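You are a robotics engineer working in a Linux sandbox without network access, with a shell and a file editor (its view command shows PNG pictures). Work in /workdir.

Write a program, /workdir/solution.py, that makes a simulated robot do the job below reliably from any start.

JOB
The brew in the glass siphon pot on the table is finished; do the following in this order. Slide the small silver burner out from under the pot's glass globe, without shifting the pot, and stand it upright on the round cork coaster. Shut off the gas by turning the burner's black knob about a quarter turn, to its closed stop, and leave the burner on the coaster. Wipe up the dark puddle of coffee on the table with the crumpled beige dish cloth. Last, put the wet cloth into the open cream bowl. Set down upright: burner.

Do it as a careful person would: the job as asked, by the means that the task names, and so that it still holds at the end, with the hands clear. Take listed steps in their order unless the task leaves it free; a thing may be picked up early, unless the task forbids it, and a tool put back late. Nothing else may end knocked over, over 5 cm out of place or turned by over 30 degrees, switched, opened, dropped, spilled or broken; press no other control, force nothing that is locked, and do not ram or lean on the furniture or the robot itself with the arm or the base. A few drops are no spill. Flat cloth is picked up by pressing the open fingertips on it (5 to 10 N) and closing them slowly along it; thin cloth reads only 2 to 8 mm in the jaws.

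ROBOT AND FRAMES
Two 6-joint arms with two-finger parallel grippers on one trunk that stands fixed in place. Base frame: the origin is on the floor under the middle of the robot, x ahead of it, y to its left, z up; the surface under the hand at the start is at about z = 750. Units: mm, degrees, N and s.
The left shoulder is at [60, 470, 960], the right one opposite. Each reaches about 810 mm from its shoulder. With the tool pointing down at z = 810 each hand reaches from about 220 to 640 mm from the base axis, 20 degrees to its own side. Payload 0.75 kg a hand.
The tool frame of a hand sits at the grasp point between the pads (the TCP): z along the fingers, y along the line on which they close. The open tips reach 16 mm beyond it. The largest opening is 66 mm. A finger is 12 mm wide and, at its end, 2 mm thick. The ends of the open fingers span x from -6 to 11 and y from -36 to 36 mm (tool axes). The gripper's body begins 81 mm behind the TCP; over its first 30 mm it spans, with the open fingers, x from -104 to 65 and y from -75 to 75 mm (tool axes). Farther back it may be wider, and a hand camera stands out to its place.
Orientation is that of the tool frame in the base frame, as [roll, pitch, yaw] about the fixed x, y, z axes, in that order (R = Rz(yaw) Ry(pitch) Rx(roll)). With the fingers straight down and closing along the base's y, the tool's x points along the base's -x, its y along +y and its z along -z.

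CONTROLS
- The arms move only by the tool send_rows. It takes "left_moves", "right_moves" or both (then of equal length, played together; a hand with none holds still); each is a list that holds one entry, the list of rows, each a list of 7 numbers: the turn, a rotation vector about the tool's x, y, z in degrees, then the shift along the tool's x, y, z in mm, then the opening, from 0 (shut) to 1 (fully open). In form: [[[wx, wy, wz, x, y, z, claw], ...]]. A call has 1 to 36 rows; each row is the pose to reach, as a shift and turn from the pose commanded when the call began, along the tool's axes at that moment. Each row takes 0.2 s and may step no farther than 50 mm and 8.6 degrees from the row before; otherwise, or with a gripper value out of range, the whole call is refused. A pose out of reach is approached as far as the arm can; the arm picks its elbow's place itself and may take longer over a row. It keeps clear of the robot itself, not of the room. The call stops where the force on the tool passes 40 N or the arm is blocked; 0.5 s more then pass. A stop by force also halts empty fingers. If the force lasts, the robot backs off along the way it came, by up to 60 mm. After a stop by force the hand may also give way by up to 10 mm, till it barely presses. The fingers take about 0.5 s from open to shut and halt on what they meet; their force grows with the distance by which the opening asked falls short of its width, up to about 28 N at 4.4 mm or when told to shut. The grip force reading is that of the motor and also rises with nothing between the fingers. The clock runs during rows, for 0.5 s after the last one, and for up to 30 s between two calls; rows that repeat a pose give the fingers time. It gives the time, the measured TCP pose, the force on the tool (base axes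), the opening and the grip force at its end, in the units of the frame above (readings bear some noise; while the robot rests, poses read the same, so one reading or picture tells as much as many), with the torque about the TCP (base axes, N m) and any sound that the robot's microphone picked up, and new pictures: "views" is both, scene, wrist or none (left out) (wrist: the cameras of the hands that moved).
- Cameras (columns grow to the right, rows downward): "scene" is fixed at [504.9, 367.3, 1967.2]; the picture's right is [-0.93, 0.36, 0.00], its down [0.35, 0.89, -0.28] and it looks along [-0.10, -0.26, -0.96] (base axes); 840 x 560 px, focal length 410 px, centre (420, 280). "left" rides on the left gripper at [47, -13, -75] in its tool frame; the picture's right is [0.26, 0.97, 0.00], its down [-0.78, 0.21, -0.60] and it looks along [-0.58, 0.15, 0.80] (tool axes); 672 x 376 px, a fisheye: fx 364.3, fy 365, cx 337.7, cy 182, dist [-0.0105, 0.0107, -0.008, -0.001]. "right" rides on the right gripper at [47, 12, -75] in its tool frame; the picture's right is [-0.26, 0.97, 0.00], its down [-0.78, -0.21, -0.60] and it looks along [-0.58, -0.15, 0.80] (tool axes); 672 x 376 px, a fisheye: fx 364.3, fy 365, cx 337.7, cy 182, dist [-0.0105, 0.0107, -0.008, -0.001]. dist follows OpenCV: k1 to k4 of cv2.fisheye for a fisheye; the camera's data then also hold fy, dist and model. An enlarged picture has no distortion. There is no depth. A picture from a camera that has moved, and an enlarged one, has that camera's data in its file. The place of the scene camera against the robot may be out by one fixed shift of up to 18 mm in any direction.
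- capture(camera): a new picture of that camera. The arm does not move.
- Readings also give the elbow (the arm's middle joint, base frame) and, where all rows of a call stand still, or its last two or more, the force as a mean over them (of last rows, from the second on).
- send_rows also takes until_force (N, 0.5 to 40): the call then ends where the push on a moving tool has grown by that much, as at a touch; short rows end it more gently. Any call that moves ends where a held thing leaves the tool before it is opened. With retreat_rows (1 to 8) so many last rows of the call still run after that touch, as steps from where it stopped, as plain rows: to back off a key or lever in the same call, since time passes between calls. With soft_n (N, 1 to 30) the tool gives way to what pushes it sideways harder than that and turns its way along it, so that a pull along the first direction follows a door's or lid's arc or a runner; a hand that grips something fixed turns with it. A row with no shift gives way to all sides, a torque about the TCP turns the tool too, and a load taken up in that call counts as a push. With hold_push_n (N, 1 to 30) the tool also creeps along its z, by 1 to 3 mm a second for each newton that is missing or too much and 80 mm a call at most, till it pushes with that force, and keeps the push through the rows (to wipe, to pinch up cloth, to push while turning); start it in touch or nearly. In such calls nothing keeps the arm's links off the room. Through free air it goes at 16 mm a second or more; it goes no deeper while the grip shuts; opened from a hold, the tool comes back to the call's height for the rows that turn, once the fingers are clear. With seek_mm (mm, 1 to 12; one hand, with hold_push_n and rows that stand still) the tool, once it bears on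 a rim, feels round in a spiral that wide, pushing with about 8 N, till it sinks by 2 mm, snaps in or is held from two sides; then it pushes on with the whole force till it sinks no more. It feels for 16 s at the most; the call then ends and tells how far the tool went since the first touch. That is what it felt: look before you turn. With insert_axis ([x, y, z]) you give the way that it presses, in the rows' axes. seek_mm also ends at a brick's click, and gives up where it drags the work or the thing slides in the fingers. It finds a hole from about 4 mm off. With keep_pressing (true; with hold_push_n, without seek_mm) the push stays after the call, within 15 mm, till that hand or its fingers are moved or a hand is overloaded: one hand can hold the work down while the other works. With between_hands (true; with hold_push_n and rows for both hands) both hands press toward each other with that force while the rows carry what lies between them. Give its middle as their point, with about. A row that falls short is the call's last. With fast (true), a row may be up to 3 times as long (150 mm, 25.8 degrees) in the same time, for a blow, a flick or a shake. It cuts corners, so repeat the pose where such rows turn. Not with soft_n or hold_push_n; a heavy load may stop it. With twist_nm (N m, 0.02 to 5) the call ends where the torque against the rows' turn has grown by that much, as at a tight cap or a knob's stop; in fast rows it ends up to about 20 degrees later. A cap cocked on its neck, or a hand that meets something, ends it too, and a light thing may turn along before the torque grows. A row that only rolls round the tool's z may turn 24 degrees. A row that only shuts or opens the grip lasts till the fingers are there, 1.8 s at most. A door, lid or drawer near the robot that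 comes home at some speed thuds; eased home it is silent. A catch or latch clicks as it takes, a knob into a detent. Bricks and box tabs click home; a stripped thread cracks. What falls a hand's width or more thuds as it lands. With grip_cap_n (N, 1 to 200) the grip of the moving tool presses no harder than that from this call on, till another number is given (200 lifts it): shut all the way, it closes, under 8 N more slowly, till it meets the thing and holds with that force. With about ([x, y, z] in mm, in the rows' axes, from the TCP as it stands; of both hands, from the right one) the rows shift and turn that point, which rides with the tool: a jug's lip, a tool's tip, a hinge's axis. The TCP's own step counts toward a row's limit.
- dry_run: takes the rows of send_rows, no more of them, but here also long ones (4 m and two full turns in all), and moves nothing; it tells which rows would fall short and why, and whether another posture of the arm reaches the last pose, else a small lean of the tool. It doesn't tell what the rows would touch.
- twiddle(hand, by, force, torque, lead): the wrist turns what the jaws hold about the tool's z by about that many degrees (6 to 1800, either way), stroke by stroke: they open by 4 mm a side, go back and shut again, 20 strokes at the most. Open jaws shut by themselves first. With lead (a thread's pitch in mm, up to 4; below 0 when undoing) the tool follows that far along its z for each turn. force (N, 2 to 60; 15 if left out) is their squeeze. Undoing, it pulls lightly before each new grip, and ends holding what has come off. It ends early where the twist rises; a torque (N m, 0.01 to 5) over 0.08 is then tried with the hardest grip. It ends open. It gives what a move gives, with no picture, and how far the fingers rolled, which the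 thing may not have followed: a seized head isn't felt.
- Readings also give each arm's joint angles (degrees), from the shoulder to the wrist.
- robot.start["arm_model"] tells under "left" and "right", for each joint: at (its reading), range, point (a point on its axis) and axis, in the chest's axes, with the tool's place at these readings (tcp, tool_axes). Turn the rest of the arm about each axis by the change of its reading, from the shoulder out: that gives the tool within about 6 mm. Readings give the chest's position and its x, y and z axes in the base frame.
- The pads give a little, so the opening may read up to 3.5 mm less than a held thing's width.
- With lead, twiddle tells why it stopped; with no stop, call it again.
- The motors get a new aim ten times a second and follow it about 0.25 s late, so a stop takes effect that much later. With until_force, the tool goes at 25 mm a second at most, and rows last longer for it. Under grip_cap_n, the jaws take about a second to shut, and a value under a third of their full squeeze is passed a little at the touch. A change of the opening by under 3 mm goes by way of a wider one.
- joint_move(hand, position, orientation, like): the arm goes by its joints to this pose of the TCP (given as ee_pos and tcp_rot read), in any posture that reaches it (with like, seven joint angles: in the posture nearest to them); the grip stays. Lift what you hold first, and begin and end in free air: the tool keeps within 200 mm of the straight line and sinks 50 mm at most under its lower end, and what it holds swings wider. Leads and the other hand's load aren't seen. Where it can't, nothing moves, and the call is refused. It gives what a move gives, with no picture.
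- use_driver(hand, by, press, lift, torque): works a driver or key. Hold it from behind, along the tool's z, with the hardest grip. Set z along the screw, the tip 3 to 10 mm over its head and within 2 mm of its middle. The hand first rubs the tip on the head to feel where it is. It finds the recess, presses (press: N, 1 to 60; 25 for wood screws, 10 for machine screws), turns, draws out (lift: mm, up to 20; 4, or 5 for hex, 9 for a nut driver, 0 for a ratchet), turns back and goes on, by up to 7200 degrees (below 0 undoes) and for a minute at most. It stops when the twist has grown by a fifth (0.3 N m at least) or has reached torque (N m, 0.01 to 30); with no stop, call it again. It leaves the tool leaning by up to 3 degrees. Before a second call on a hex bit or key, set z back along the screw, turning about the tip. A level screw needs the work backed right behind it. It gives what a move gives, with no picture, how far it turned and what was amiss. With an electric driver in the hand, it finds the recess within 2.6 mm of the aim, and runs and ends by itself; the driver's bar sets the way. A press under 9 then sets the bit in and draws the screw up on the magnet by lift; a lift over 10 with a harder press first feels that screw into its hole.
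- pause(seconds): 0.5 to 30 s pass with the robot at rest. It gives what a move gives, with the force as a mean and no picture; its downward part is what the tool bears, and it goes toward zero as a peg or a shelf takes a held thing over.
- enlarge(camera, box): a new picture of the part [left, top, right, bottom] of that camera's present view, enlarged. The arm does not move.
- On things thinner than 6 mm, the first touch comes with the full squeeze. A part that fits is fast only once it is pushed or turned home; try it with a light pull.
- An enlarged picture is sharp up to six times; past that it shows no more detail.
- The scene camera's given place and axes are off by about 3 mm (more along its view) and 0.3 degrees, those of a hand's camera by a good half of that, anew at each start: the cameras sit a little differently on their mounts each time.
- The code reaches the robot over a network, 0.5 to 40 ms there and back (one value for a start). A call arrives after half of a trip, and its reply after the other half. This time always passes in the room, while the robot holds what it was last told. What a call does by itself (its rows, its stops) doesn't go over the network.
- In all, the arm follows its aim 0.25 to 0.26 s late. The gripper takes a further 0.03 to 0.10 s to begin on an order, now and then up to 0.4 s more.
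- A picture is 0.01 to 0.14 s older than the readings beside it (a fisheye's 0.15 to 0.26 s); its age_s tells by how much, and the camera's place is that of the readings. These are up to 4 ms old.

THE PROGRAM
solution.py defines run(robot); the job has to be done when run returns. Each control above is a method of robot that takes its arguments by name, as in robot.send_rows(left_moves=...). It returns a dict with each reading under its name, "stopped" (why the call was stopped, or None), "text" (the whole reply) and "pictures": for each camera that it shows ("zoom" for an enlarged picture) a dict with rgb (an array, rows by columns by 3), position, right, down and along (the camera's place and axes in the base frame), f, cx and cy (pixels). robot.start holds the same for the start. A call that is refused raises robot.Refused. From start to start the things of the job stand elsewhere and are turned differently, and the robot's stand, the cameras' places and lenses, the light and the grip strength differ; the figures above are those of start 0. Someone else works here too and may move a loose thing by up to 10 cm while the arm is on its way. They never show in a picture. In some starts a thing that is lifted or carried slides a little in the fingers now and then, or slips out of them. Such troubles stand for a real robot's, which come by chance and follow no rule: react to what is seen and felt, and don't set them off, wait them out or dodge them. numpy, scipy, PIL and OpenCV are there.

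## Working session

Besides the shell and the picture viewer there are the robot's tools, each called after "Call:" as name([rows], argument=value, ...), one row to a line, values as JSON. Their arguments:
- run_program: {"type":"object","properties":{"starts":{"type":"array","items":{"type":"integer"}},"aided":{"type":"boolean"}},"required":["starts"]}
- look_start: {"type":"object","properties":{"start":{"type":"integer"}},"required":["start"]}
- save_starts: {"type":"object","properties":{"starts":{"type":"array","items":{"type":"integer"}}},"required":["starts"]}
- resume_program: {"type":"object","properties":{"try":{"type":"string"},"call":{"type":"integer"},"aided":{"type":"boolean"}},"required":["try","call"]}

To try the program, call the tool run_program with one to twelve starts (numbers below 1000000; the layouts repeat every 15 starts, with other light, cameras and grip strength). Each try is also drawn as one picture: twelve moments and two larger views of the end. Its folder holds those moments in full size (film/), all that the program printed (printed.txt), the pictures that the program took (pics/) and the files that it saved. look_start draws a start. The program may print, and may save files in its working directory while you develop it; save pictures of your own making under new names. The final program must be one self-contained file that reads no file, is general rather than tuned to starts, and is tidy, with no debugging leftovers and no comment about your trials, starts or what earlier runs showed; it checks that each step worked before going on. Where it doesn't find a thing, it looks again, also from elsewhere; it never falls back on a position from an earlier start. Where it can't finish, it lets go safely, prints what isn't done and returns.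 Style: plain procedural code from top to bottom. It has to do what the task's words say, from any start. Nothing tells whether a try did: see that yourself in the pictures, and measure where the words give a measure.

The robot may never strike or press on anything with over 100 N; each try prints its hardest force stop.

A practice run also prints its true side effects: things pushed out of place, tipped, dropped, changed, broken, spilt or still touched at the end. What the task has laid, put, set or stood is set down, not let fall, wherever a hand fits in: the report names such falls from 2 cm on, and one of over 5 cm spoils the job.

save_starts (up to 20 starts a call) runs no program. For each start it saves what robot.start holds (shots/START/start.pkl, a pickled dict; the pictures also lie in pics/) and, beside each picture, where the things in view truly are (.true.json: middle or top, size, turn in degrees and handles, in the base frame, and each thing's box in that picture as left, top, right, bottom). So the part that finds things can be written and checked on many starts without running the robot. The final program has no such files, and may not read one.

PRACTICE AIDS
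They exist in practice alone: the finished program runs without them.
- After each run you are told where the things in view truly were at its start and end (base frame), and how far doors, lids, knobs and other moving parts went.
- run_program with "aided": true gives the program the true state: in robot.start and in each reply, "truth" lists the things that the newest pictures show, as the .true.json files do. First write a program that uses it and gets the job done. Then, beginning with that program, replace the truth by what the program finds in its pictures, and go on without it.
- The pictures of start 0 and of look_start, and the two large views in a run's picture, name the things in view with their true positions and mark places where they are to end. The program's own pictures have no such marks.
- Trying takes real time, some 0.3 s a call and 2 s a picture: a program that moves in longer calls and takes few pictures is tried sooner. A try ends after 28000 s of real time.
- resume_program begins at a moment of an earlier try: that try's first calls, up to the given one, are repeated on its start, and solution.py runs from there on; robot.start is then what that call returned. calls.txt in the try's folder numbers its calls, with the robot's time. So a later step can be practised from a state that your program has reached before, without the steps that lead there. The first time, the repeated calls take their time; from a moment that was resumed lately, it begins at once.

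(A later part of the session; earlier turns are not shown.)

```bash
cd /workdir; cat dev/job.py
```

```text
# ---------------------------------------------------------------- finding things

def over(place):
    """Fingers down, for the left hand at this place."""
    return tool_axes(heading_of(place - SHOULDER["left"]), 90)


def park_left(heading):
    p = SHOULDER["left"] + 320 * level(heading) + 100 * UP
    if np.linalg.norm(pose("left")[0] - p) > 30:
        swing_to("left", p, over(p))


def park_right():
    swing_to("right", SHOULDER["right"] + 400 * level(10) + 60 * UP, tool_axes(10, 10))


def search(name, finder, headings):
    """Look over the table, with the left arm moved to one heading after another, until the finder has an answer."""
    for heading in headings:
        park_left(heading)
        found = finder(capture("scene"))
        if found is not None:
            return found
    raise GiveUp("the %s cannot be found" % name)


def find_pot(picture):
    axis, score = chamber_in(picture)
    if score < 0.2:
        return None
    axis, yaw, score = foot_in(scene_zoom(axis + 20 * UP, 110), axis)
    return (axis, yaw) if score > 0.8 else None


def find_coaster(picture):
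    place, score = coaster_in(picture, WORK_MIDDLE, WORK_HALF, 3.0)
    if score < 0.1:
        return None
    place, score = coaster_in(scene_zoom(place, 110), place, 12, 1.0)
    return place if score > 0.15 else None


def find_bowl(picture):
    place, score = bowl_in(picture, WORK_MIDDLE, WORK_HALF, 3.0)
    return place if score > 0.25 else None


def see_burner(hand, bodies, reach, radius, height, yaws=(0,)):
    """The bodies as the hand's camera finds them, or None."""
    picture = close_up(hand, ball(bodies[0][1] + height * UP, radius))
    hidden = finger_mask(picture, hand)
    for wider in (0, 10):
        found, quality = match(picture, bodies, reach + wider, hidden, yaws)
        if quality > 0.42:
            return found
    return None


# ---------------------------------------------------------------- the burner

HEAD = np.array([0.0, 0.0, 76.5])
HEAD_IN_HAND = np.array([0.5, 0.0, 8.0])
# While sliding out: distance from the pot's axis and the height that the globe allows there.
WAY_OUT = [(0, 1.5), (4, 2), (16, 3.5), (30, 6), (44, 11), (60, 15), (100, 17)]


def head_pose(burner, heading, back):
    """The right hand's pose for pinching the burner's head, drawn back by some mm."""
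    _, p, R = burner
    axes = Rotation.align_vectors([R[:, 2]], [UP])[0].as_matrix() @ tool_axes(heading, 8)
    return p + R @ HEAD - back * level(heading) - axes @ HEAD_IN_HAND, axes


def leave_burner(heading):
    p, R = pose("right")
    steer("right", p - 45 * level(heading) + 12 * UP, R, 1.0, mm=12)
    steer("right", p - 90 * level(heading) + 110 * UP, R)


def grasp_burner(place, yaw, heading, under_pot):
    """Pinch the burner's head. Gives the burner's foot as the right arm has it, or None with the hand drawn back."""
    expected = [(parts, place, turn(UP * yaw)) for parts in ([BURNER, POT] if under_pot else [BURNER])]
    for back, up, aside in ((115, 90, 0), (135, 75, 10), (125, 105, -10)):
        steer("right", place - back * level(heading + aside) + up * UP, tool_axes(heading + aside, 22), 1.0, rest=2)
        bodies = see_burner("right", expected, 36, 95, 85, (0,) if under_pot else (-10, 0, 10))
        if bodies:
            break
    else:
        return None
    for back in (55, 22, 0, 0, 0):
        if not steer("right", *head_pose(bodies[0], heading, back), mm=12, within=1.2, rest=2):
            break
        bodies = see_burner("right", bodies, 6, 55, 75)
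        if not bodies:
            break
        off = head_pose(bodies[0], heading, 0)[0] - pose("right")[0]
        if np.linalg.norm(off * [0.6, 0.6, 1]) < 1.6:
            set_grip("right", 0.0, 8, grip_cap_n=22)
            if 21 < opening("right") < 30:
                return bodies[0][1]
            set_grip("right", 1.0, 4)
            break
    leave_burner(heading)
    return None


def carry_burner(load, foot, yaw, **options):
    """Bring the held burner's foot to a place (in the right arm's terms). False if it has left the fingers."""
    Q = turn(UP * yaw)
    moved = steer("right", foot + Q @ load["hand"], Q @ load["axes"], **options)
    return moved and opening("right") > 8


def held_burner(load):
    """Foot and yaw of the burner, as long as it sits in the right hand."""
    p, R = pose("right")
    yaw = turn_vector(R @ load["axes"].T)[2]
    return p - turn(UP * yaw) @ load["hand"], yaw


def slide_out(load, pot, pot_yaw):
    """Draw the burner out through the open side of the pot's foot."""
    foot, yaw = held_burner(load)
    if apart(foot, pot) > 90:
        return carry_burner(load, at_height(foot, pot[2] + WAY_OUT[-1][1]), yaw, mm=4)
    out = -level(pot_yaw)
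    return all(carry_burner(load, pot + distance * out + height * UP, yaw, mm=4)
               for distance, height in WAY_OUT if distance > (foot - pot) @ out + 2)


def bring_over_coaster(load, coaster, offset):
    """Carry the burner low to the coaster and centre it by the scene camera, with the knob toward the left arm."""
    for attempt in range(6):
        yaw = heading_of(SHOULDER["left"] - coaster) - 90
        if not carry_burner(load, at_height(coaster, TABLE + WAY_OUT[-1][1]) + offset, yaw, mm=15, degrees=3, within=2, rest=2):
            return None
        foot = held_burner(load)[0]
        picture = scene_zoom(coaster, 110)
        seen, score = coaster_in(picture, coaster, 30, 1.0, inner=42)
        if score < 0.12:
            seen, score = coaster_in(capture("scene"), coaster, 130, 2.0)
        coaster = seen if score >= 0.12 else coaster
        burner, _, score = burner_in(picture, foot - offset, yaw, 21)
        if score > 0.36:
            offset = at_height(foot - burner, offset[2])
        if apart(foot - offset, coaster) < 3.5 + attempt:
            break
    return coaster


def set_burner_down(load):
    p, R = pose("right")
    touch_down("right", p - 8 * UP, R, p[2] - 32, 3.0, 2.0)
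    state["loaded"]["right"] = False
    set_grip("right", 1.0, 5)
    leave_burner(heading_of(R[:, 2]))


def burner_to_coaster(job):
    """Move the burner from wherever it stands until it is seen upright in the middle of the coaster."""
    for _ in range(6):
        place, yaw = job["burner"]
        if apart(place, job["coaster"]) < 10:
            return
        under_pot = apart(place, job["pot"]) < 3
        heading = yaw + np.clip(wrap(heading_of(place - SHOULDER["right"]) - 10 - yaw), -35, 35)
        if np.linalg.norm(pose("right")[0] - place) > 260:
            swing_to("right", place - 200 * level(heading) + 200 * UP, tool_axes(heading, 15))
        foot = grasp_burner(place, yaw, heading, under_pot)
        if foot is not None:
            p, R = pose("right")
            load, offset = {"hand": turn(UP * -yaw) @ (p - foot), "axes": turn(UP * -yaw) @ R}, foot - place
            state["loaded"]["right"] = True
            coaster = None
            if slide_out(load, job["pot"] + offset, job["pot yaw"]):
                seen, score = coaster_in(capture("scene"), job["coaster"], 120, 2.0)
                coaster = bring_over_coaster(load, seen if score > 0.15 else job["coaster"], offset)
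            place, yaw = held_burner(load)
            place = place - offset
            job["coaster"] = job["coaster"] if coaster is None else coaster
            set_burner_down(load)
        locate_burner(job, place, yaw)
    raise GiveUp("the burner does not get onto the coaster")


def locate_burner(job, place, yaw):
    """Note where the burner and the coaster now stand."""
    picture = scene_zoom(at_height(place, TABLE + 20), 110)
    seen, score = coaster_in(picture, place, 30, 1.0, inner=42)
    if score < 0.12:
        seen, score = coaster_in(capture("scene"), job["coaster"], 120, 2.0)
    if score >= 0.12:
        job["coaster"] = seen
    place = at_height(place, COASTER_TOP if apart(place, job["coaster"]) < 60 else TABLE)
    if apart(place, job["pot"]) < 3:
        return
    found, found_yaw, score = burner_in(picture, place, yaw, 36)
    job["burner"] = (found, found_yaw) if score > 0.36 else (place, yaw)


# ---------------------------------------------------------------- the knob

KNOB_IN_HAND = np.array([3.0, 0.0, 12.5])


def knob_pose(burner, back, roll):
    """The left hand's pose for pinching the knob, drawn back by some mm and rolled about the knob's axis."""
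    _, p, R = burner
    axes = R @ turn([0, -roll, 0]) @ tool_axes(-90, 25)
    return p + R @ [0, 38.5 + back, 39 + 0.4 * back] - axes @ KNOB_IN_HAND, axes


def see_knob(burner):
    """The burner as the left camera finds it now, and its knob's angle; None if either is unclear."""
    bodies = see_burner("left", [burner], 6, 55, 45)
    if not bodies:
        return None, None
    _, p, R = bodies[0]
    angle, score = knob_angle(close_up("left", ball(p + R @ [0, 45, 39], 20)), bodies[0])
    return bodies[0], angle if score > 0.42 else None


def turn_knob(burner, stroke, force):
    """One stroke toward the closed stop. The grip is light, so that it slips at the stop. Gives the burner or None."""
    for back in (15, 0, 0, 0):
        if not steer("left", *knob_pose(burner, back, -stroke / 2), 0.55, mm=12, within=1.2, rest=2):
            return None
        bodies = see_burner("left", [burner], 6, 55, 45)
        if not bodies:
            return None
        burner = bodies[0]
        if np.linalg.norm(knob_pose(burner, 0, -stroke / 2)[0] - pose("left")[0]) < 2.3:
            set_grip("left", 0.0, 7, grip_cap_n=force)
            if 12 < opening("left") < 20:
                for rolls in np.linspace(-stroke / 2, stroke / 2, 15)[1:].reshape(2, 7):
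                    if not glide("left", [knob_pose(burner, 0, roll) for roll in rolls]):
                        break
            set_grip("left", 0.55, 5)
            steer("left", *knob_pose(burner, 15, stroke / 2), mm=10)
            return burner
    return None


def shut_gas(job):
    """Turn the knob until a stroke has run past its stop and its blade is seen upright."""
    expected = (BURNER, job["burner"][0], turn(UP * job["burner"][1]))
    heading = job["burner"][1] - 90
    swing_to("left", at_height(expected[1] - 150 * level(heading), 970), tool_axes(heading, 8))
    burner, force, aimed = None, 5, None
    for attempt in range(9):
        if burner is None:
            steer("left", *knob_pose(expected, (110, 135, 90)[attempt % 3], 0), 1.0, rest=2)
            bodies = see_burner("left", [expected], 36, 85, 45, (-10, 0, 10))
            if not bodies:
                expected = look_for_burner(job)
                continue
            burner = bodies[0]
        steer("left", *knob_pose(burner, 35, 0), 0.8, mm=15, rest=2)
        burner, angle = see_knob(burner)
        if angle is None:
            burner = None
            continue
        if aimed is not None and aimed < -8 and angle < 6:
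            steer("left", *knob_pose(burner, 110, 0))
            steer("left", at_height(pose("left")[0], 970), tool_axes(heading, 8))
            return
        if aimed is not None and angle > max(aimed, 0) + 15:
            force = min(force + 3, 14)
        stroke = min(max(angle, 0) + 18, 56)
        burner = turn_knob(burner, stroke, force)
        aimed = None if burner is None else angle - stroke
    raise GiveUp("the knob does not get to its stop")


def look_for_burner(job):
    locate_burner(job, *job["burner"])
    return BURNER, job["burner"][0], turn(UP * job["burner"][1])


# ---------------------------------------------------------------- the cloth

CLOTH_HEIGHT = TABLE + 360


def left_to(place, z, **options):
    """Take the left hand, fingers down, to a height over a place. False if it was stopped."""
    return steer("left", at_height(place, z), over(place), **options)


def carry_cloth(place, z, **options):
    return left_to(place, z, **{"mm": 22, **options}) and opening("left") > 1.5


def measure_offset(puddle):
    """How far the left arm's places lie from the scene camera's, from the puddle as both see it."""
    middle = puddle.mean(axis=0)
    for back, z in ((70, 860), (90, 900)):
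        left_to(middle - back * level(heading_of(middle - SHOULDER["left"])), z, rest=2)
        shift, fit = patch_shift("left", puddle, dark, 45)
        if fit > 0.4:
            return shift
    return np.zeros(3)


def cloth_share(picture, bowl):
    """How much of the bowl's middle shows cloth."""
    places = grid_round(at_height(bowl, TABLE + 60), 45, 3.0)
    return beige(picture, places)[apart(places, bowl) < 45].mean()


def find_cloth(picture):
    """The bowl, and the patch of table that the cloth covers (None if it lies in the bowl)."""
    bowl = find_bowl(picture)
    if bowl is None or arm_cover(picture, grid_round(bowl, 35, 10.0)).any():
        return None
    patch = cloth_in(picture, bowl)
    if patch is None:
        return (bowl, None) if cloth_share(picture, bowl) > 0.5 else None
    border = patch[::7] + circle(12, 6)[:, None]
    return None if arm_cover(picture, border).any() else (bowl, patch)


def pinch_cloth(place, start):
    """Press the open fingertips on the cloth, close them slowly and lift it."""
    touch_down("left", at_height(place, start), over(place), TABLE - 5, 5.0, 4.0)
    for grip in np.linspace(state["grip"]["left"], 0, 7)[1:]:
        set_grip("left", grip, 1, grip_cap_n=200)
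    set_grip("left", 0.0, 3)
    return carry_cloth(place, 900, mm=15)


def pick_cloth(job):
    for _ in range(5):
        job["bowl"], patch = search("cloth", find_cloth, (-80, 60, -60, 25))
        if job["offset"] is None:
            job["offset"] = measure_offset(job["puddle"])
        place = job["bowl"] if patch is None else patch[apart(patch, patch.mean(axis=0)).argmin()]
        place = place + job["offset"]
        left_to(place, 930, grip=0.7 if patch is None else 1.0)
        if patch is not None:
            left_to(place, 850, rest=2)
            shift, fit = patch_shift("left", patch + job["offset"], beige, 120)
            if fit < 0.5 or np.linalg.norm(shift) > 35:
                left_to(place, 1000)
                continue
        if pinch_cloth(place, 800):
            return
        left_to(place, 1000, grip=1.0)
    raise GiveUp("the cloth cannot be picked up")


def strokes_over(places, across):
    """A path back and forth over the places; `across` is the heading in which its lines follow each other."""
    u, v = level(across), level(across + 90)
    first, last = (places @ u).min(), (places @ u).max()
    path = []
    for k, row in enumerate(np.linspace(first - 8, last + 8, int(np.ceil((last - first + 16) / 15)) + 1)):
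        along = places[np.abs(places @ u - row) < 16] @ v
        if len(along):
            path += [row * u + end * v for end in [along.min() - 16, along.max() + 16][::(-1) ** k]]
    return path


def wipe_over(places, across):
    """Press the cloth on the middle of the places, then rub over them all. False if the cloth is lost."""
    middle = places.mean(axis=0)
    R = over(middle)
    if not (carry_cloth(middle, max(pose("left")[0][2], 900)) and carry_cloth(middle, 810)):
        return False
    z = touch_down("left", at_height(middle, 800), R, TABLE - 5, 5.0, 4.0) - 5
    set_grip("left", 0.0, 6)
    corners = [(at_height(corner, z), R) for corner in [middle] + strokes_over(places, across) + [middle]]
    poses = [step for a, b in zip(corners, corners[1:]) for step in line(a, b, 11.0)]
    for first in range(0, len(poses), 30):
        if not glide("left", poses[first:first + 30], free=False) or opening("left") < 1.5:
            return False
    return carry_cloth(middle, CLOTH_HEIGHT)


def look_at_site(job):
    """Hold the cloth aside and give what is left of the puddle; None if the cloth is lost on the way."""
    middle = job["puddle"].mean(axis=0)
    heading = heading_of(middle - SHOULDER["left"])
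    for aside in (45, 65):
        if not carry_cloth(SHOULDER["left"] + 440 * level(heading + aside), CLOTH_HEIGHT, mm=30, rest=2):
            return None
        if not arm_cover(state["lens"]["scene"], middle + circle(90, 16)).any():
            break
    return stains_in(scene_zoom(middle, 130), job["puddle"])


def wipe_puddle(job):
    places, wipes = job["puddle"], 0
    for _ in range(8):
        if not 1.5 < opening("left") < 25:
            left_to(pose("left")[0], 1000, grip=1.0)
            pick_cloth(job)
        left_over = wipe_over(places + job["offset"], 90 * (wipes % 2)) and look_at_site(job)
        if left_over:
            wipes += 1
            wet, places = left_over
            if len(wet) < 10 and len(places) < 150 * wipes ** 2:
                return
    raise GiveUp("the puddle does not come off")


def lower_into_bowl(job):
    """Lower the cloth in a spiral, which draws its corners over the rim. False if it is lost before it is down."""
    if not carry_cloth(pose("left")[0], CLOTH_HEIGHT) or not carry_cloth(job["bowl"] + job["offset"], CLOTH_HEIGHT):
        return False
    stages = [(CLOTH_HEIGHT, 1000, 0), (1000, 920, 30), (920, 860, 24)]
    for _ in range(3):
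        for top, bottom, radius in stages:
            middle = job["bowl"] + job["offset"]
            poses = [(at_height(middle + radius * min(1, 5 * s, 5 * (1 - s)) * level(540 * s), top + (bottom - top) * s), over(middle))
                     for s in np.linspace(0, 1, 25 if radius else 7)[1:]]
            if not glide("left", poses, rest=2) or opening("left") < 1.5:
                return False
            seen, score = bowl_in(scene_zoom(job["bowl"], 190), job["bowl"], 110, 2.0)
            if score > 0.12 and apart(seen, job["bowl"]) > 12:
                job["bowl"] = seen
                if not (carry_cloth(middle, CLOTH_HEIGHT) and carry_cloth(seen + job["offset"], CLOTH_HEIGHT)):
                    return False
                break
        else:
            touch_down("left", at_height(middle, 845), over(middle), TABLE + 45, 12.0, 5.0)
            set_grip("left", 0.55, 4)
            return left_to(middle, 980, mm=15)
    return False


def cloth_to_bowl(job):
    for _ in range(4):
        if not 1.5 < opening("left") < 25:
            left_to(pose("left")[0], 1000, grip=1.0)
            pick_cloth(job)
        if lower_into_bowl(job):
            job["bowl"], outside = search("cloth", find_cloth, (-80, 60, -60, 25))
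            if outside is None:
                return
    raise GiveUp("the cloth does not get into the bowl")


# ---------------------------------------------------------------- the job

def survey():
    """Move the arms aside and find the things."""
    calibrated = {hand: calibrate_camera(hand) for hand in SHOULDER}
    park_left(20)
    park_right()
    for hand in SHOULDER:
        if not calibrated[hand]:
            calibrate_camera(hand)
    headings = (20, 50, -80)
    pot, yaw = search("pot", find_pot, headings)
    return {"pot": pot, "pot yaw": yaw, "burner": (pot, yaw), "offset": None,
            "coaster": search("coaster", find_coaster, headings)}


def let_go():
    """Put down whatever a hand still holds, and raise both hands."""
    for hand in SHOULDER:
        p, R = pose(hand)
        if state["grip"][hand] == 0 and opening(hand) > 1.5 and (hand == "right" or R[2, 2] < -0.8):
            touch_down(hand, p, R, TABLE + (60 if hand == "right" else 20), 3.0 if hand == "right" else 15.0, 4.0)
        state["loaded"][hand] = False
        set_grip(hand, 1.0, 4)
        if pose(hand)[0][2] < 930:
            p = pose(hand)[0] - 70 * at_height(R[:, 2], 0)
            steer(hand, p + 15 * UP, R, mm=15)
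            steer(hand, at_height(p, 950), R)


def run(robot):
    begin(robot)
    to_do = ["burner onto the coaster", "gas shut off", "puddle wiped up", "cloth into the bowl"]
    try:
        job = survey()
        burner_to_coaster(job)
        park_right()
        to_do.pop(0)
        shut_gas(job)
        park_left(-80)
        to_do.pop(0)
        others = [job["pot"], job["coaster"]]
        job["puddle"] = search("puddle", lambda picture: puddle_in(picture, others), (-80, 20, 50))
        wipe_puddle(job)
        to_do.pop(0)
        cloth_to_bowl(job)
        print("The job is done.")
    except (GiveUp, robot.Refused) as trouble:
        print("Stopping: %s. Not done: %s." % (trouble, "; ".join(to_do)))
        try:
            let_go()
        except (GiveUp, robot.Refused) as trouble:
            print("The hands could not be drawn clear: %s." % trouble)
```

```bash
cd /workdir; cat dev/core.py dev/scene.py
```

```text
import numpy as np
import cv2
from scipy.ndimage import map_coordinates
from scipy.optimize import least_squares
from scipy.spatial import ConvexHull
from scipy.spatial.transform import Rotation

TABLE = 750.0
JOINTS = [0, 1, 3, 4, 5, 6]
UP = np.array([0.0, 0.0, 1.0])
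SHOULDER = {"left": np.array([60.0, 470.0, 960.0]), "right": np.array([60.0, -470.0, 960.0])}
state = {}


class GiveUp(Exception):
    """The job cannot be carried on."""


# ---------------------------------------------------------------- geometry

def turn(vector):
    """Rotation matrix of a rotation vector in degrees."""
    return Rotation.from_rotvec(np.asarray(vector, float), degrees=True).as_matrix()


def turn_vector(R):
    return Rotation.from_matrix(R).as_rotvec(degrees=True)


def level(heading):
    """Horizontal unit vector."""
    return np.array([np.cos(np.radians(heading)), np.sin(np.radians(heading)), 0.0])


def heading_of(v):
    return np.degrees(np.arctan2(v[1], v[0]))


def wrap(angle):
    return (angle + 180.0) % 360.0 - 180.0


def apart(a, b):
    """Distance along the table."""
    return np.linalg.norm(np.subtract(a, b)[..., :2], axis=-1)


def at_height(p, z):
    return np.array([p[0], p[1], z], float)


def tool_axes(heading, pitch):
    """Fingers along the heading, pitched down, closing level, with the camera underneath."""
    z = level(heading) * np.cos(np.radians(pitch)) - UP * np.sin(np.radians(pitch))
    y = level(heading + 90)
    return np.column_stack([np.cross(y, z), y, z])


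# ---------------------------------------------------------------- arms

def call(name, **arguments):
    reply = getattr(state["robot"], name)(**arguments)
    if "left_ee_pos" in reply:
        state["reading"] = reply
    return reply


def reading(hand, name):
    return np.array(state["reading"][hand + "_" + name], float)


def opening(hand):
    return float(reading(hand, "opening"))


def pose(hand):
    R = Rotation.from_euler("xyz", reading(hand, "tcp_rot"), degrees=True).as_matrix()
    return reading(hand, "ee_pos"), R


def forward(hand, q):
    """Tool place and axes at these joint angles, with a point and the axis of each joint."""
    model = state["model"][hand]
    R, t, points, axes = np.eye(3), np.zeros(3), [], []
    for i in JOINTS:
        axis = np.array(model["axis"][i]) / np.linalg.norm(model["axis"][i])
        point = np.array(model["point"][i])
        points.append(R @ point + t)
        axes.append(R @ axis)
        Q = turn(axis * (q[i] - model["at"][i]))
        t, R = t + R @ (point - Q @ point), R @ Q
    tool = Rotation.from_matrix(R @ np.array(model["tool_axes"]).T).as_matrix()
    return R @ model["tcp"] + t + state["chest"], tool, np.array(points) + state["chest"], np.array(axes)


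def inverse(hand, p, R, seed):
    """Joint angles near the seed for a tool pose, and by how much (mm) they miss it."""
    q, limits = np.array(seed, float), np.array(state["model"][hand]["range"])
    for _ in range(60):
        p1, R1, points, axes = forward(hand, q)
        miss = np.r_[p - p1, 200 * np.radians(turn_vector(R @ R1.T))]
        if np.linalg.norm(miss) < 0.03:
            break
        J = np.r_[np.cross(axes, p1 - points).T, 200 * axes.T]
        step = np.degrees(np.linalg.solve(J.T @ J + 25 * np.eye(6), J.T @ miss))
        q[JOINTS] += step * min(1.0, 20 / np.abs(step).max())
        q = np.clip(q, limits[:, 0], limits[:, 1])
    return q, np.linalg.norm(miss)


def send(hand, poses, grip=None, **options):
    """Command a row of absolute poses, and keep track of the pose that was commanded last."""
    if grip is not None:
        state["grip"][hand] = grip
    reply = None
    for first in range(0, len(poses), 36):
        p0, R0 = state["aim"][hand]
        part = poses[first:first + 36]
        rows = [[*map(float, turn_vector(R0.T @ R)), *map(float, R0.T @ (p - p0)), float(state["grip"][hand])]
                for p, R in part]
        reply = call("send_rows", **{hand + "_moves": [rows]}, **options)
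        state["aim"][hand] = part[-1]
        if reply["stopped"]:
            swing_to(hand, *pose(hand), reading(hand, "joint angles"))
            break
    return reply


def set_grip(hand, grip, rows, **options):
    return send(hand, [state["aim"][hand]] * rows, grip, **options)


def line(start, end, mm=40.0, degrees=8.0):
    (p0, R0), (p1, R1) = start, end
    w = turn_vector(R1 @ R0.T)
    n = int(max(1, np.ceil(np.linalg.norm(p1 - p0) / mm), np.ceil(np.linalg.norm(w) / degrees)))
    return [(p0 + (p1 - p0) * i / n, turn(w * i / n) @ R0) for i in range(1, n + 1)]


def friction_leads(hand, q):
    """How far (degrees) each joint's aim has to lead before it turns backward (row 0) or forward (row 1)."""
    points = forward(hand, q)[2]
    lever = np.linalg.norm((points[4] - points[1])[:2]) / 1000
    leads = np.array([[-0.2, -5.0 * lever, -0.8, -0.3, -0.3, -0.3], [0.2, -0.6 * lever, 0.15, 0.3, 0.35, 0.3]])
    return leads + state["loaded"][hand] * np.array([[0, -1.1, -0.2, 0, 0, 0], [0, -0.4, -0.1, 0, 0, 0]])


def joints(hand):
    return inverse(hand, *pose(hand), reading(hand, "joint angles"))[0]


def glide(hand, poses, grip=None, rest=1, free=True):
    """Take the tool through these poses, with each joint's aim leading by what its friction swallows.

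    Moves in free air refine those leads. False if the move was stopped."""
    q = joints(hand)
    lead = (inverse(hand, *state["aim"][hand], q)[0] - q)[JOINTS]
    settled, way, aims = q[JOINTS], np.zeros(6, int), [state["aim"][hand]]
    for k, (p, R) in enumerate(poses):
        before, (q, miss) = q, inverse(hand, p, R, q)
        if miss > 3:
            raise GiveUp("the %s arm cannot reach %s" % (hand, np.round(p)))
        moving = np.abs(q[JOINTS] - settled) > [0.05, 0.05, 0.08, 0.2, 0.12, 0.3]
        way = np.where(moving, np.sign(q[JOINTS] - settled), way)
        settled = np.where(moving, q[JOINTS], settled)
        leads = friction_leads(hand, q) + state["learnt"][hand]
        lead = np.where(way > 0, leads[1], np.where(way < 0, leads[0], lead))
        for angles in [before, q] if k == 0 else [q]:
            led = angles.copy()
            led[JOINTS] += lead
            aims += line(aims[-1], forward(hand, led)[:2], 48.0, 8.4)
    reply = send(hand, aims[1:] + aims[-1:] * rest, grip)
    if free and not reply["stopped"]:
        short = np.clip((q - joints(hand))[JOINTS], -0.6, 0.6) * [0.7, 0.9, 0.8, 0.5, 0.6, 0.5]
        learnt = state["learnt"][hand] + np.array([way < 0, way > 0]) * short
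        state["learnt"][hand] = np.clip(learnt, -1, 1)
    return not reply["stopped"]


def steer(hand, p, R, grip=None, mm=30.0, degrees=6.0, within=None, **options):
    """A straight move of the tool itself; with `within`, it is repeated until the tool is that near."""
    p = np.array(p, float)
    for _ in range(6):
        if not glide(hand, line(pose(hand), (p, R), mm, degrees), grip, **options):
            return False
        if within is None or np.linalg.norm(pose(hand)[0] - p) < within:
            break
    return True


def touch_down(hand, p, R, lowest, step, lag):
    """Lower the tool from p in steps until it stays behind by `lag`. Gives the height at which it rests."""
    for z in np.arange(p[2], lowest, -step):
        if not steer(hand, at_height(p, z), R, mm=step, free=False) or pose(hand)[0][2] - z > lag:
            break
    return pose(hand)[0][2]


def swing_to(hand, p, R, seed=None):
    """Go by the joints, which can also change between fingers down and fingers level."""
    if seed is None:
        waist = heading_of(p - SHOULDER[hand]) * state["model"][hand]["axis"][0][2]
        seed = [waist, 10, 0, 110, 0, 80 if R[2, 2] < -0.8 else -40, 0]
    q, _ = inverse(hand, p, R, seed)
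    call("joint_move", hand=hand, position=[float(v) for v in p], like=[float(v) for v in q],
         orientation=[float(v) for v in Rotation.from_matrix(R).as_euler("xyz", degrees=True)])
    state["aim"][hand] = (np.array(p, float), R)


def begin(robot):
    state.update(robot=robot, reading=robot.start, model=robot.start["arm_model"],
                 chest=np.array(robot.start["chest position"], float), grip={"left": 1.0, "right": 1.0},
                 lens=dict(robot.start["pictures"]), mount={"left": np.zeros(3), "right": np.zeros(3)})
    state["aim"] = {hand: pose(hand) for hand in ("left", "right")}
    state["first pose"] = dict(state["aim"])
    state["loaded"] = {"left": False, "right": False}
    state["learnt"] = {hand: np.zeros((2, 6)) for hand in ("left", "right")}



# ---------------------------------------------------------------- the table from above

WORK_MIDDLE, WORK_HALF = np.array([470.0, 230.0, TABLE]), np.array([330.0, 640.0])
COASTER_RADIUS, COASTER_TOP = 50.0, TABLE + 6
BOWL_RADIUS, BOWL_RIM = 75.0, TABLE + 68
CHAMBER_RADIUS, CHAMBER_RIM = 44.0, TABLE + 355


def grid_round(middle, half, mm):
    xs, ys = (np.arange(-h, h + 0.01, mm) for h in np.broadcast_to(half, 2))
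    return np.stack(np.meshgrid(xs, ys, [0.0], indexing="ij"), axis=-1)[:, :, 0] + middle


def circle(radius, count=48):
    return radius * np.array([level(a) for a in np.arange(count) * 360 / count])


def disc(pixels):
    return cv2.getStructuringElement(cv2.MORPH_ELLIPSE, (int(pixels) | 1,) * 2)


def colours_at(picture, places):
    return sample(cv2.GaussianBlur(picture["rgb"].astype(np.float32), (0, 0), 0.8), project(picture, places))


def table_colour(picture):
    places = grid_round(WORK_MIDDLE, WORK_HALF, 6.0)
    rgb = colours_at(picture, places)[in_view(picture, project(picture, places))]
    wood = rgb[(rgb[:, 2] < 0.45 * rgb[:, 0]) & (rgb[:, 0] > 50)]
    return np.median(wood if len(wood) > 20 else rgb, axis=0) if len(rgb) else np.ones(3)


def capture(camera):
    picture = call("capture", camera=camera)["pictures"][camera]
    picture["table"] = state["table", camera] = table_colour(picture)
    return picture


def scene_zoom(middle, radius):
    return dict(close_up("scene", ball(middle, radius)), table=state["table", "scene"])


def tints(picture, places):
    """Brightness and paleness (both 1 for the bare table) and blueness (1 for grey) at these places."""
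    table = picture["table"]
    r, g, b = np.moveaxis(np.maximum(colours_at(picture, places), 1), -1, 0)
    return r / table[0], g / r * table[0] / table[1], b / g


def edges_of(picture, place, mm):
    """The picture's edge maps, blurred by about mm at that place."""
    if ("edges", mm) not in picture:
        picture["edges", mm] = edge_maps(picture, max(0.8, mm * picture["f"] / np.linalg.norm(place - picture["position"])))
    return picture["edges", mm]


def curve_scores(picture, points, tangents, places, mm):
    """How well a curve in space lies on edges, when it is put at each of the places."""
    middle = places.reshape(-1, 3).mean(axis=0)
    along = project(picture, middle + points + tangents) - project(picture, middle + points)
    return edge_score(edges_of(picture, middle, mm), project(picture, places[..., None, :] + points), along[:, ::-1] * [1, -1])


def ring_scores(picture, radius, places, mm):
    return curve_scores(picture, circle(radius), np.cross(UP, circle(1.0)), places, mm)


def best_of(places, scores):
    return places.reshape(-1, 3)[scores.argmax()], float(scores.max())


def share_within(mask, mm, inner, outer):
    """The share of a mask in the ring round each of its cells."""
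    distance = np.linalg.norm(grid_round(np.zeros(3), outer // mm * mm, mm), axis=-1)
    ring = ((distance >= inner) & (distance <= outer)).astype(np.float32)
    return cv2.filter2D(mask.astype(np.float32), -1, ring / ring.sum(), borderType=cv2.BORDER_REPLICATE)


def coaster_in(picture, middle, half, mm, inner=0.0):
    """The coaster's middle and a score; with `inner`, only the cork outside of that radius has to show."""
    places = grid_round(at_height(middle, COASTER_TOP), np.add(half, 50), mm)
    bright, pale, blue = tints(picture, places)
    cork = (bright > 0.45) & (bright < 1.3) & (pale > 1.07) & (pale < 1.3) & (blue > 0.5) & (blue < 0.78)
    colour = share_within(cork, mm, inner, COASTER_RADIUS - 1) - share_within(cork, mm, COASTER_RADIUS + 4, COASTER_RADIUS + 14)
    likely = colour > 0.6 * colour.max()
    if not likely.any():
        return middle, 0.0
    return best_of(places[likely], colour[likely] * ring_scores(picture, COASTER_RADIUS, places[likely], 0.5 * mm + 0.5))


def bowl_in(picture, middle, half, mm):
    places = grid_round(at_height(middle, BOWL_RIM), np.add(half, 80), mm)
    bright, pale, blue = tints(picture, places)
    cream = (bright > 0.8) & (pale > 1.38) & (blue > 0.7) & (blue < 0.9)
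    colour = share_within(cream, mm, BOWL_RADIUS - 7, BOWL_RADIUS) - share_within(cream, mm, BOWL_RADIUS + 3, BOWL_RADIUS + 12)
    likely = colour > 0.5 * colour.max()
    if not likely.any():
        return middle, 0.0
    return best_of(places[likely], np.sqrt(colour[likely]) * ring_scores(picture, BOWL_RADIUS, places[likely], 0.5 * mm + 0.5))


def chamber_in(picture):
    """The pot's axis, from the rim of its glass chamber with the dark grounds under it."""
    places = grid_round(WORK_MIDDLE, WORK_HALF, 3.0)
    dark = share_within(tints(picture, places + 235 * UP)[0] < 0.55, 3.0, 0, 24) > 0.6
    blue = tints(picture, places + (CHAMBER_RIM - TABLE) * UP)[2].clip(0, 1)
    rim = share_within(blue, 3.0, CHAMBER_RADIUS - 2.5, CHAMBER_RADIUS + 0.5) - share_within(blue, 3.0, CHAMBER_RADIUS + 5, CHAMBER_RADIUS + 9)
    likely = dark & (rim > 0.03)
    if not likely.any():
        return WORK_MIDDLE, 0.0
    scores = ring_scores(picture, CHAMBER_RADIUS + 1, places[likely] + (CHAMBER_RIM - TABLE) * UP, 1.5)
    return best_of(places[likely], scores * np.sqrt(rim[likely]))


def blobs(mask):
    count, labels = cv2.connectedComponents(mask.astype(np.uint8))
    return sorted((labels == k for k in range(1, count)), key=lambda blob: -blob.sum())


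def filled(mask):
    contours = cv2.findContours(mask.astype(np.uint8), cv2.RETR_EXTERNAL, cv2.CHAIN_APPROX_SIMPLE)[0]
    return cv2.drawContours(np.zeros(mask.shape, np.uint8), contours, -1, 1, -1) > 0


def opened(mask, pixels):
    return cv2.morphologyEx(mask.astype(np.uint8), cv2.MORPH_OPEN, disc(pixels)) > 0


def beige(picture, places):
    bright, pale, blue = tints(picture, places)
    return (bright > 0.3) & (pale > 1.24 + 0.5 * np.maximum(bright - 1.05, 0)) & (pale < 1.43) & (blue > 0.6) & (blue < 0.86)


def bowl_cover(picture, places, bowl, margin):
    """Which of the places the bowl hides from the camera."""
    covered = np.zeros(places.shape[:-1], bool)
    for z, radius in ((BOWL_RIM, BOWL_RADIUS), (BOWL_RIM - 25, BOWL_RADIUS - 10), (TABLE + 15, BOWL_RADIUS - 28)):
        sight = picture["position"] - places
        covered |= np.linalg.norm((places + sight * (z - places[..., 2:]) / sight[..., 2:] - bowl)[..., :2], axis=-1) < radius + margin
    return covered


def arm_cover(picture, places):
    """Which of the places the arms may hide from the scene camera."""
    mask = np.zeros(picture["rgb"].shape[:2], np.uint8)
    for hand in SHOULDER:
        p, R, points, _ = forward(hand, reading(hand, "joint angles"))
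        body = p - 105 * R[:, 2]
        for a, b, radius in ((points[1] - 130 * UP, points[1], 75), (points[1], points[2], 70), (points[2], points[4], 42),
                             (points[4], body, 45), (body, p, 45), (body - 55 * R[:, 1], body + 55 * R[:, 1], 32),
                             (body - 80 * R[:, 0], body + 40 * R[:, 0], 35)):
            for point in np.linspace(a, b, 12):
                pixels = radius * picture["f"] / ((point - picture["position"]) @ camera_axes(picture)[2])
                cv2.circle(mask, [int(v) for v in project(picture, point)], int(pixels), 1, -1)
    uv = project(picture, places)
    return sample(mask, uv.reshape(len(uv), -1, 2)).reshape(uv.shape[:-1]) > 0


def cloth_in(picture, bowl, least=5000):
    """Places on a 3 mm grid that the cloth covers outside of the bowl, if they come to `least` mm2."""
    places = grid_round(WORK_MIDDLE + 10 * UP, WORK_HALF, 3.0)
    mask = beige(picture, places) & in_view(picture, project(picture, places))
    mask &= ~bowl_cover(picture, places, bowl, 4) & ~arm_cover(picture, places)
    mask = opened(filled(cv2.morphologyEx(opened(mask, 3).astype(np.uint8), cv2.MORPH_CLOSE, disc(5))), 7)
    for blob in blobs(mask):
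        if blob.sum() * 9 > least and apart(places[blob].mean(axis=0), SHOULDER["left"]) < 650:
            return places[blob]
    return None


def dark(picture, places):
    """Where the table's colour is blotted out, also under the lamp's glare."""
    bright = tints(picture, places)[0]
    rgb, table = colours_at(picture, places) ** 2.2, picture["table"] ** 2.2
    return (bright < 0.55) | (rgb[..., 0] - rgb[..., 2] < 0.25 * (table[0] - table[2]))


def puddle_in(picture, others):
    """Places on a 3 mm grid that the puddle covers: a dark patch with bare table round it."""
    places = grid_round(WORK_MIDDLE, WORK_HALF, 3.0)
    bright, pale, blue = tints(picture, places)
    hidden = arm_cover(picture, places)
    found = []
    for blob in blobs(opened(filled(opened(dark(picture, places), 3)), 5)):
        middle = places[blob].mean(axis=0)
        if 800 < blob.sum() * 9 < 15000 and apart(others, middle).min() > 110 and apart(middle, SHOULDER["left"]) < 650:
            rim = (cv2.dilate(blob.astype(np.uint8), disc(11)) - cv2.dilate(blob.astype(np.uint8), disc(5))) > 0
            bare = np.mean((bright[rim] > 0.6) & (blue[rim] < 0.86))
            found.append((bare * np.mean((blue[blob] < 1.0) & (bright[blob] < 0.55) & ~hidden[blob]), places[blob]))
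    score, patch = max(found, key=lambda f: f[0], default=(0, None))
    return patch if score > 0.3 else None


def stains_in(picture, puddle):
    """Places on a 1 mm grid round the puddle's site: those with standing coffee, and all that are stained."""
    middle = puddle.mean(axis=0)
    places = grid_round(middle, apart(puddle, middle).max() + 70, 1.0)
    green = np.clip(colours_at(picture, places)[..., 1] * 120 / picture["table"][1], 0, 255).astype(np.uint8)
    green = cv2.morphologyEx(cv2.medianBlur(green, 3), cv2.MORPH_CLOSE, disc(5))
    share = cv2.GaussianBlur(green.astype(np.float32), (0, 0), 1.0) / cv2.morphologyEx(green, cv2.MORPH_CLOSE, disc(45)).clip(1)
    near = (apart(places, middle) < apart(puddle, middle).max() + 35) & ~arm_cover(picture, places)
    wet = opened(((share < 0.8) | (green < 55)) & near, 3)
    return places[wet], places[opened((share < 0.95) & near, 3) | wet]


def burner_in(picture, place, yaw, half):
    """The upright burner near that place and yaw, seen from above: its foot, its yaw and a score."""
    yaws = yaw + np.arange(-30, 31, 6.0)
    for half, mm, blur in ((half, 1.5, 1.3), (2.0, 0.5, 0.7)):
        places, found = grid_round(place, half, mm), []
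        for yaw in yaws:
            R = turn(UP * yaw)
            edge = outline(picture, [(BURNER, place, R)], 2.5 * line_of_sight(picture, [(BURNER, place, R)])[1])
            if edge is None:
                return place, yaw, 0.0
            uv = project(picture, places[..., None, :] + edge[0] @ R.T)
            found.append((*best_of(places, edge_score(edges_of(picture, place, blur), uv, edge[2])), yaw))
        place, score, yaw = max(found, key=lambda f: f[1])
        yaws = yaw + np.arange(-4.5, 4.6, 1.5)
    return place, yaw, score


def foot_line(picture, axis, yaw):
    """What shows of the pot's U-shaped foot, from the axis, and its normals; at yaw 0 the foot opens along -x."""
    bend = [50 * level(a) + [25.5, 0, 0] for a in np.arange(-90, 91, 3)]
    points = [(x, -50, 0) for x in np.arange(-36, 24, 2.5)] + bend + [(x, 50, 0) for x in np.arange(21.5, -37, -2.5)]
    points = (np.array(points) + 4.2 * UP) @ turn(UP * yaw).T
    normals = np.cross(np.gradient(points, axis=0), UP) / 2.55
    sight = picture["position"] - axis - points
    seen = np.ones(len(points), bool)
    for z, radius in ((35, 36), (120, 46), (140, 49), (160, 44), (240, 44), (275, 44), (310, 44), (345, 44)):
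        seen &= np.linalg.norm((points + sight * z / sight[:, 2:])[:, :2], axis=1) > radius + 4
    return points[seen], normals[seen]


def foot_in(picture, axis):
    """The pot's axis at the table, its yaw and a score, from the grey sheen along its chrome foot."""
    yaws = np.arange(-180, 180, 4.0)
    for half, mm, blur in ((9, 1.5, 1.8), (3, 0.3, 1.0)):
        field = grid_round(axis + 4.2 * UP, 100, 0.5)
        grey = cv2.GaussianBlur(np.clip(tints(picture, field)[2], 0.5, 0.9).astype(np.float32), (0, 0), 2 * blur)
        places, found = grid_round(axis, half, mm).reshape(-1, 3), []
        for yaw in yaws:
            points, normals = foot_line(picture, axis, yaw)
            on, left, right = (sample(grey, (places[:, None] + points + k * normals - field[0, 0])[..., 1::-1] * 2 + 0.5)
                               for k in (0, -5, 5))
            found.append((*best_of(places, (on - (left + right) / 2 - 0.04).sum(axis=1) / np.sqrt(len(points) + 1)), yaw))
        axis, score, yaw = max(found, key=lambda f: f[1])
        yaws = yaw + np.arange(-6, 6.1, 0.5)
    return axis, yaw, score


def patch_shift(hand, patch, shows, reach):
    """How far the hand's camera sees a patch (on a 3 mm grid) from where it is given, and how well it fits there."""
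    picture = capture(hand)
    middle = patch.mean(axis=0)
    places = grid_round(middle, 300, 3.0)
    uv = project(picture, places)
    seen = in_view(picture, uv) & (sample(finger_mask(picture, hand), uv) == 0)
    votes = np.where(seen, np.where(shows(picture, places), 1, -1), 0)
    cells = np.round((patch - places[0, 0])[::2, :2] / 3).astype(int)
    shifts = grid_round(np.zeros(3), reach, 3.0).reshape(-1, 3)
    at = (cells + np.round(shifts[:, None, :2] / 3).astype(int)).clip(0, len(places) - 1)
    scores = votes[at[..., 0], at[..., 1]].sum(axis=1)
    return shifts[scores >= scores.max() - 2].mean(axis=0), scores.max() / max(np.abs(votes[tuple(at[scores.argmax()].T)]).sum(), 50)


def knob_angle(picture, burner):
    """The knob's turn from its closed stop, where the blade on its face stands upright, and a score."""
    _, p, R = burner
    places = p + (grid_round(np.zeros(3), 1.5, 0.25)[..., [0, 2, 1]] + [0, 47.5, 39]) @ R.T
    angles, scores = np.arange(-30, 150, 1.5), []
    for angle in angles:
        Q = R @ turn([0, angle, 0])
        points = np.array([(x, 0, z) for x in (-1.0, 0.0, 1.0) for z in np.linspace(-6.5, 6.5, 20)]) @ Q.T
        scores.append(curve_scores(picture, points, Q[:, 2], places, 0.25).max())
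    return angles[np.argmax(scores)], max(scores)
```

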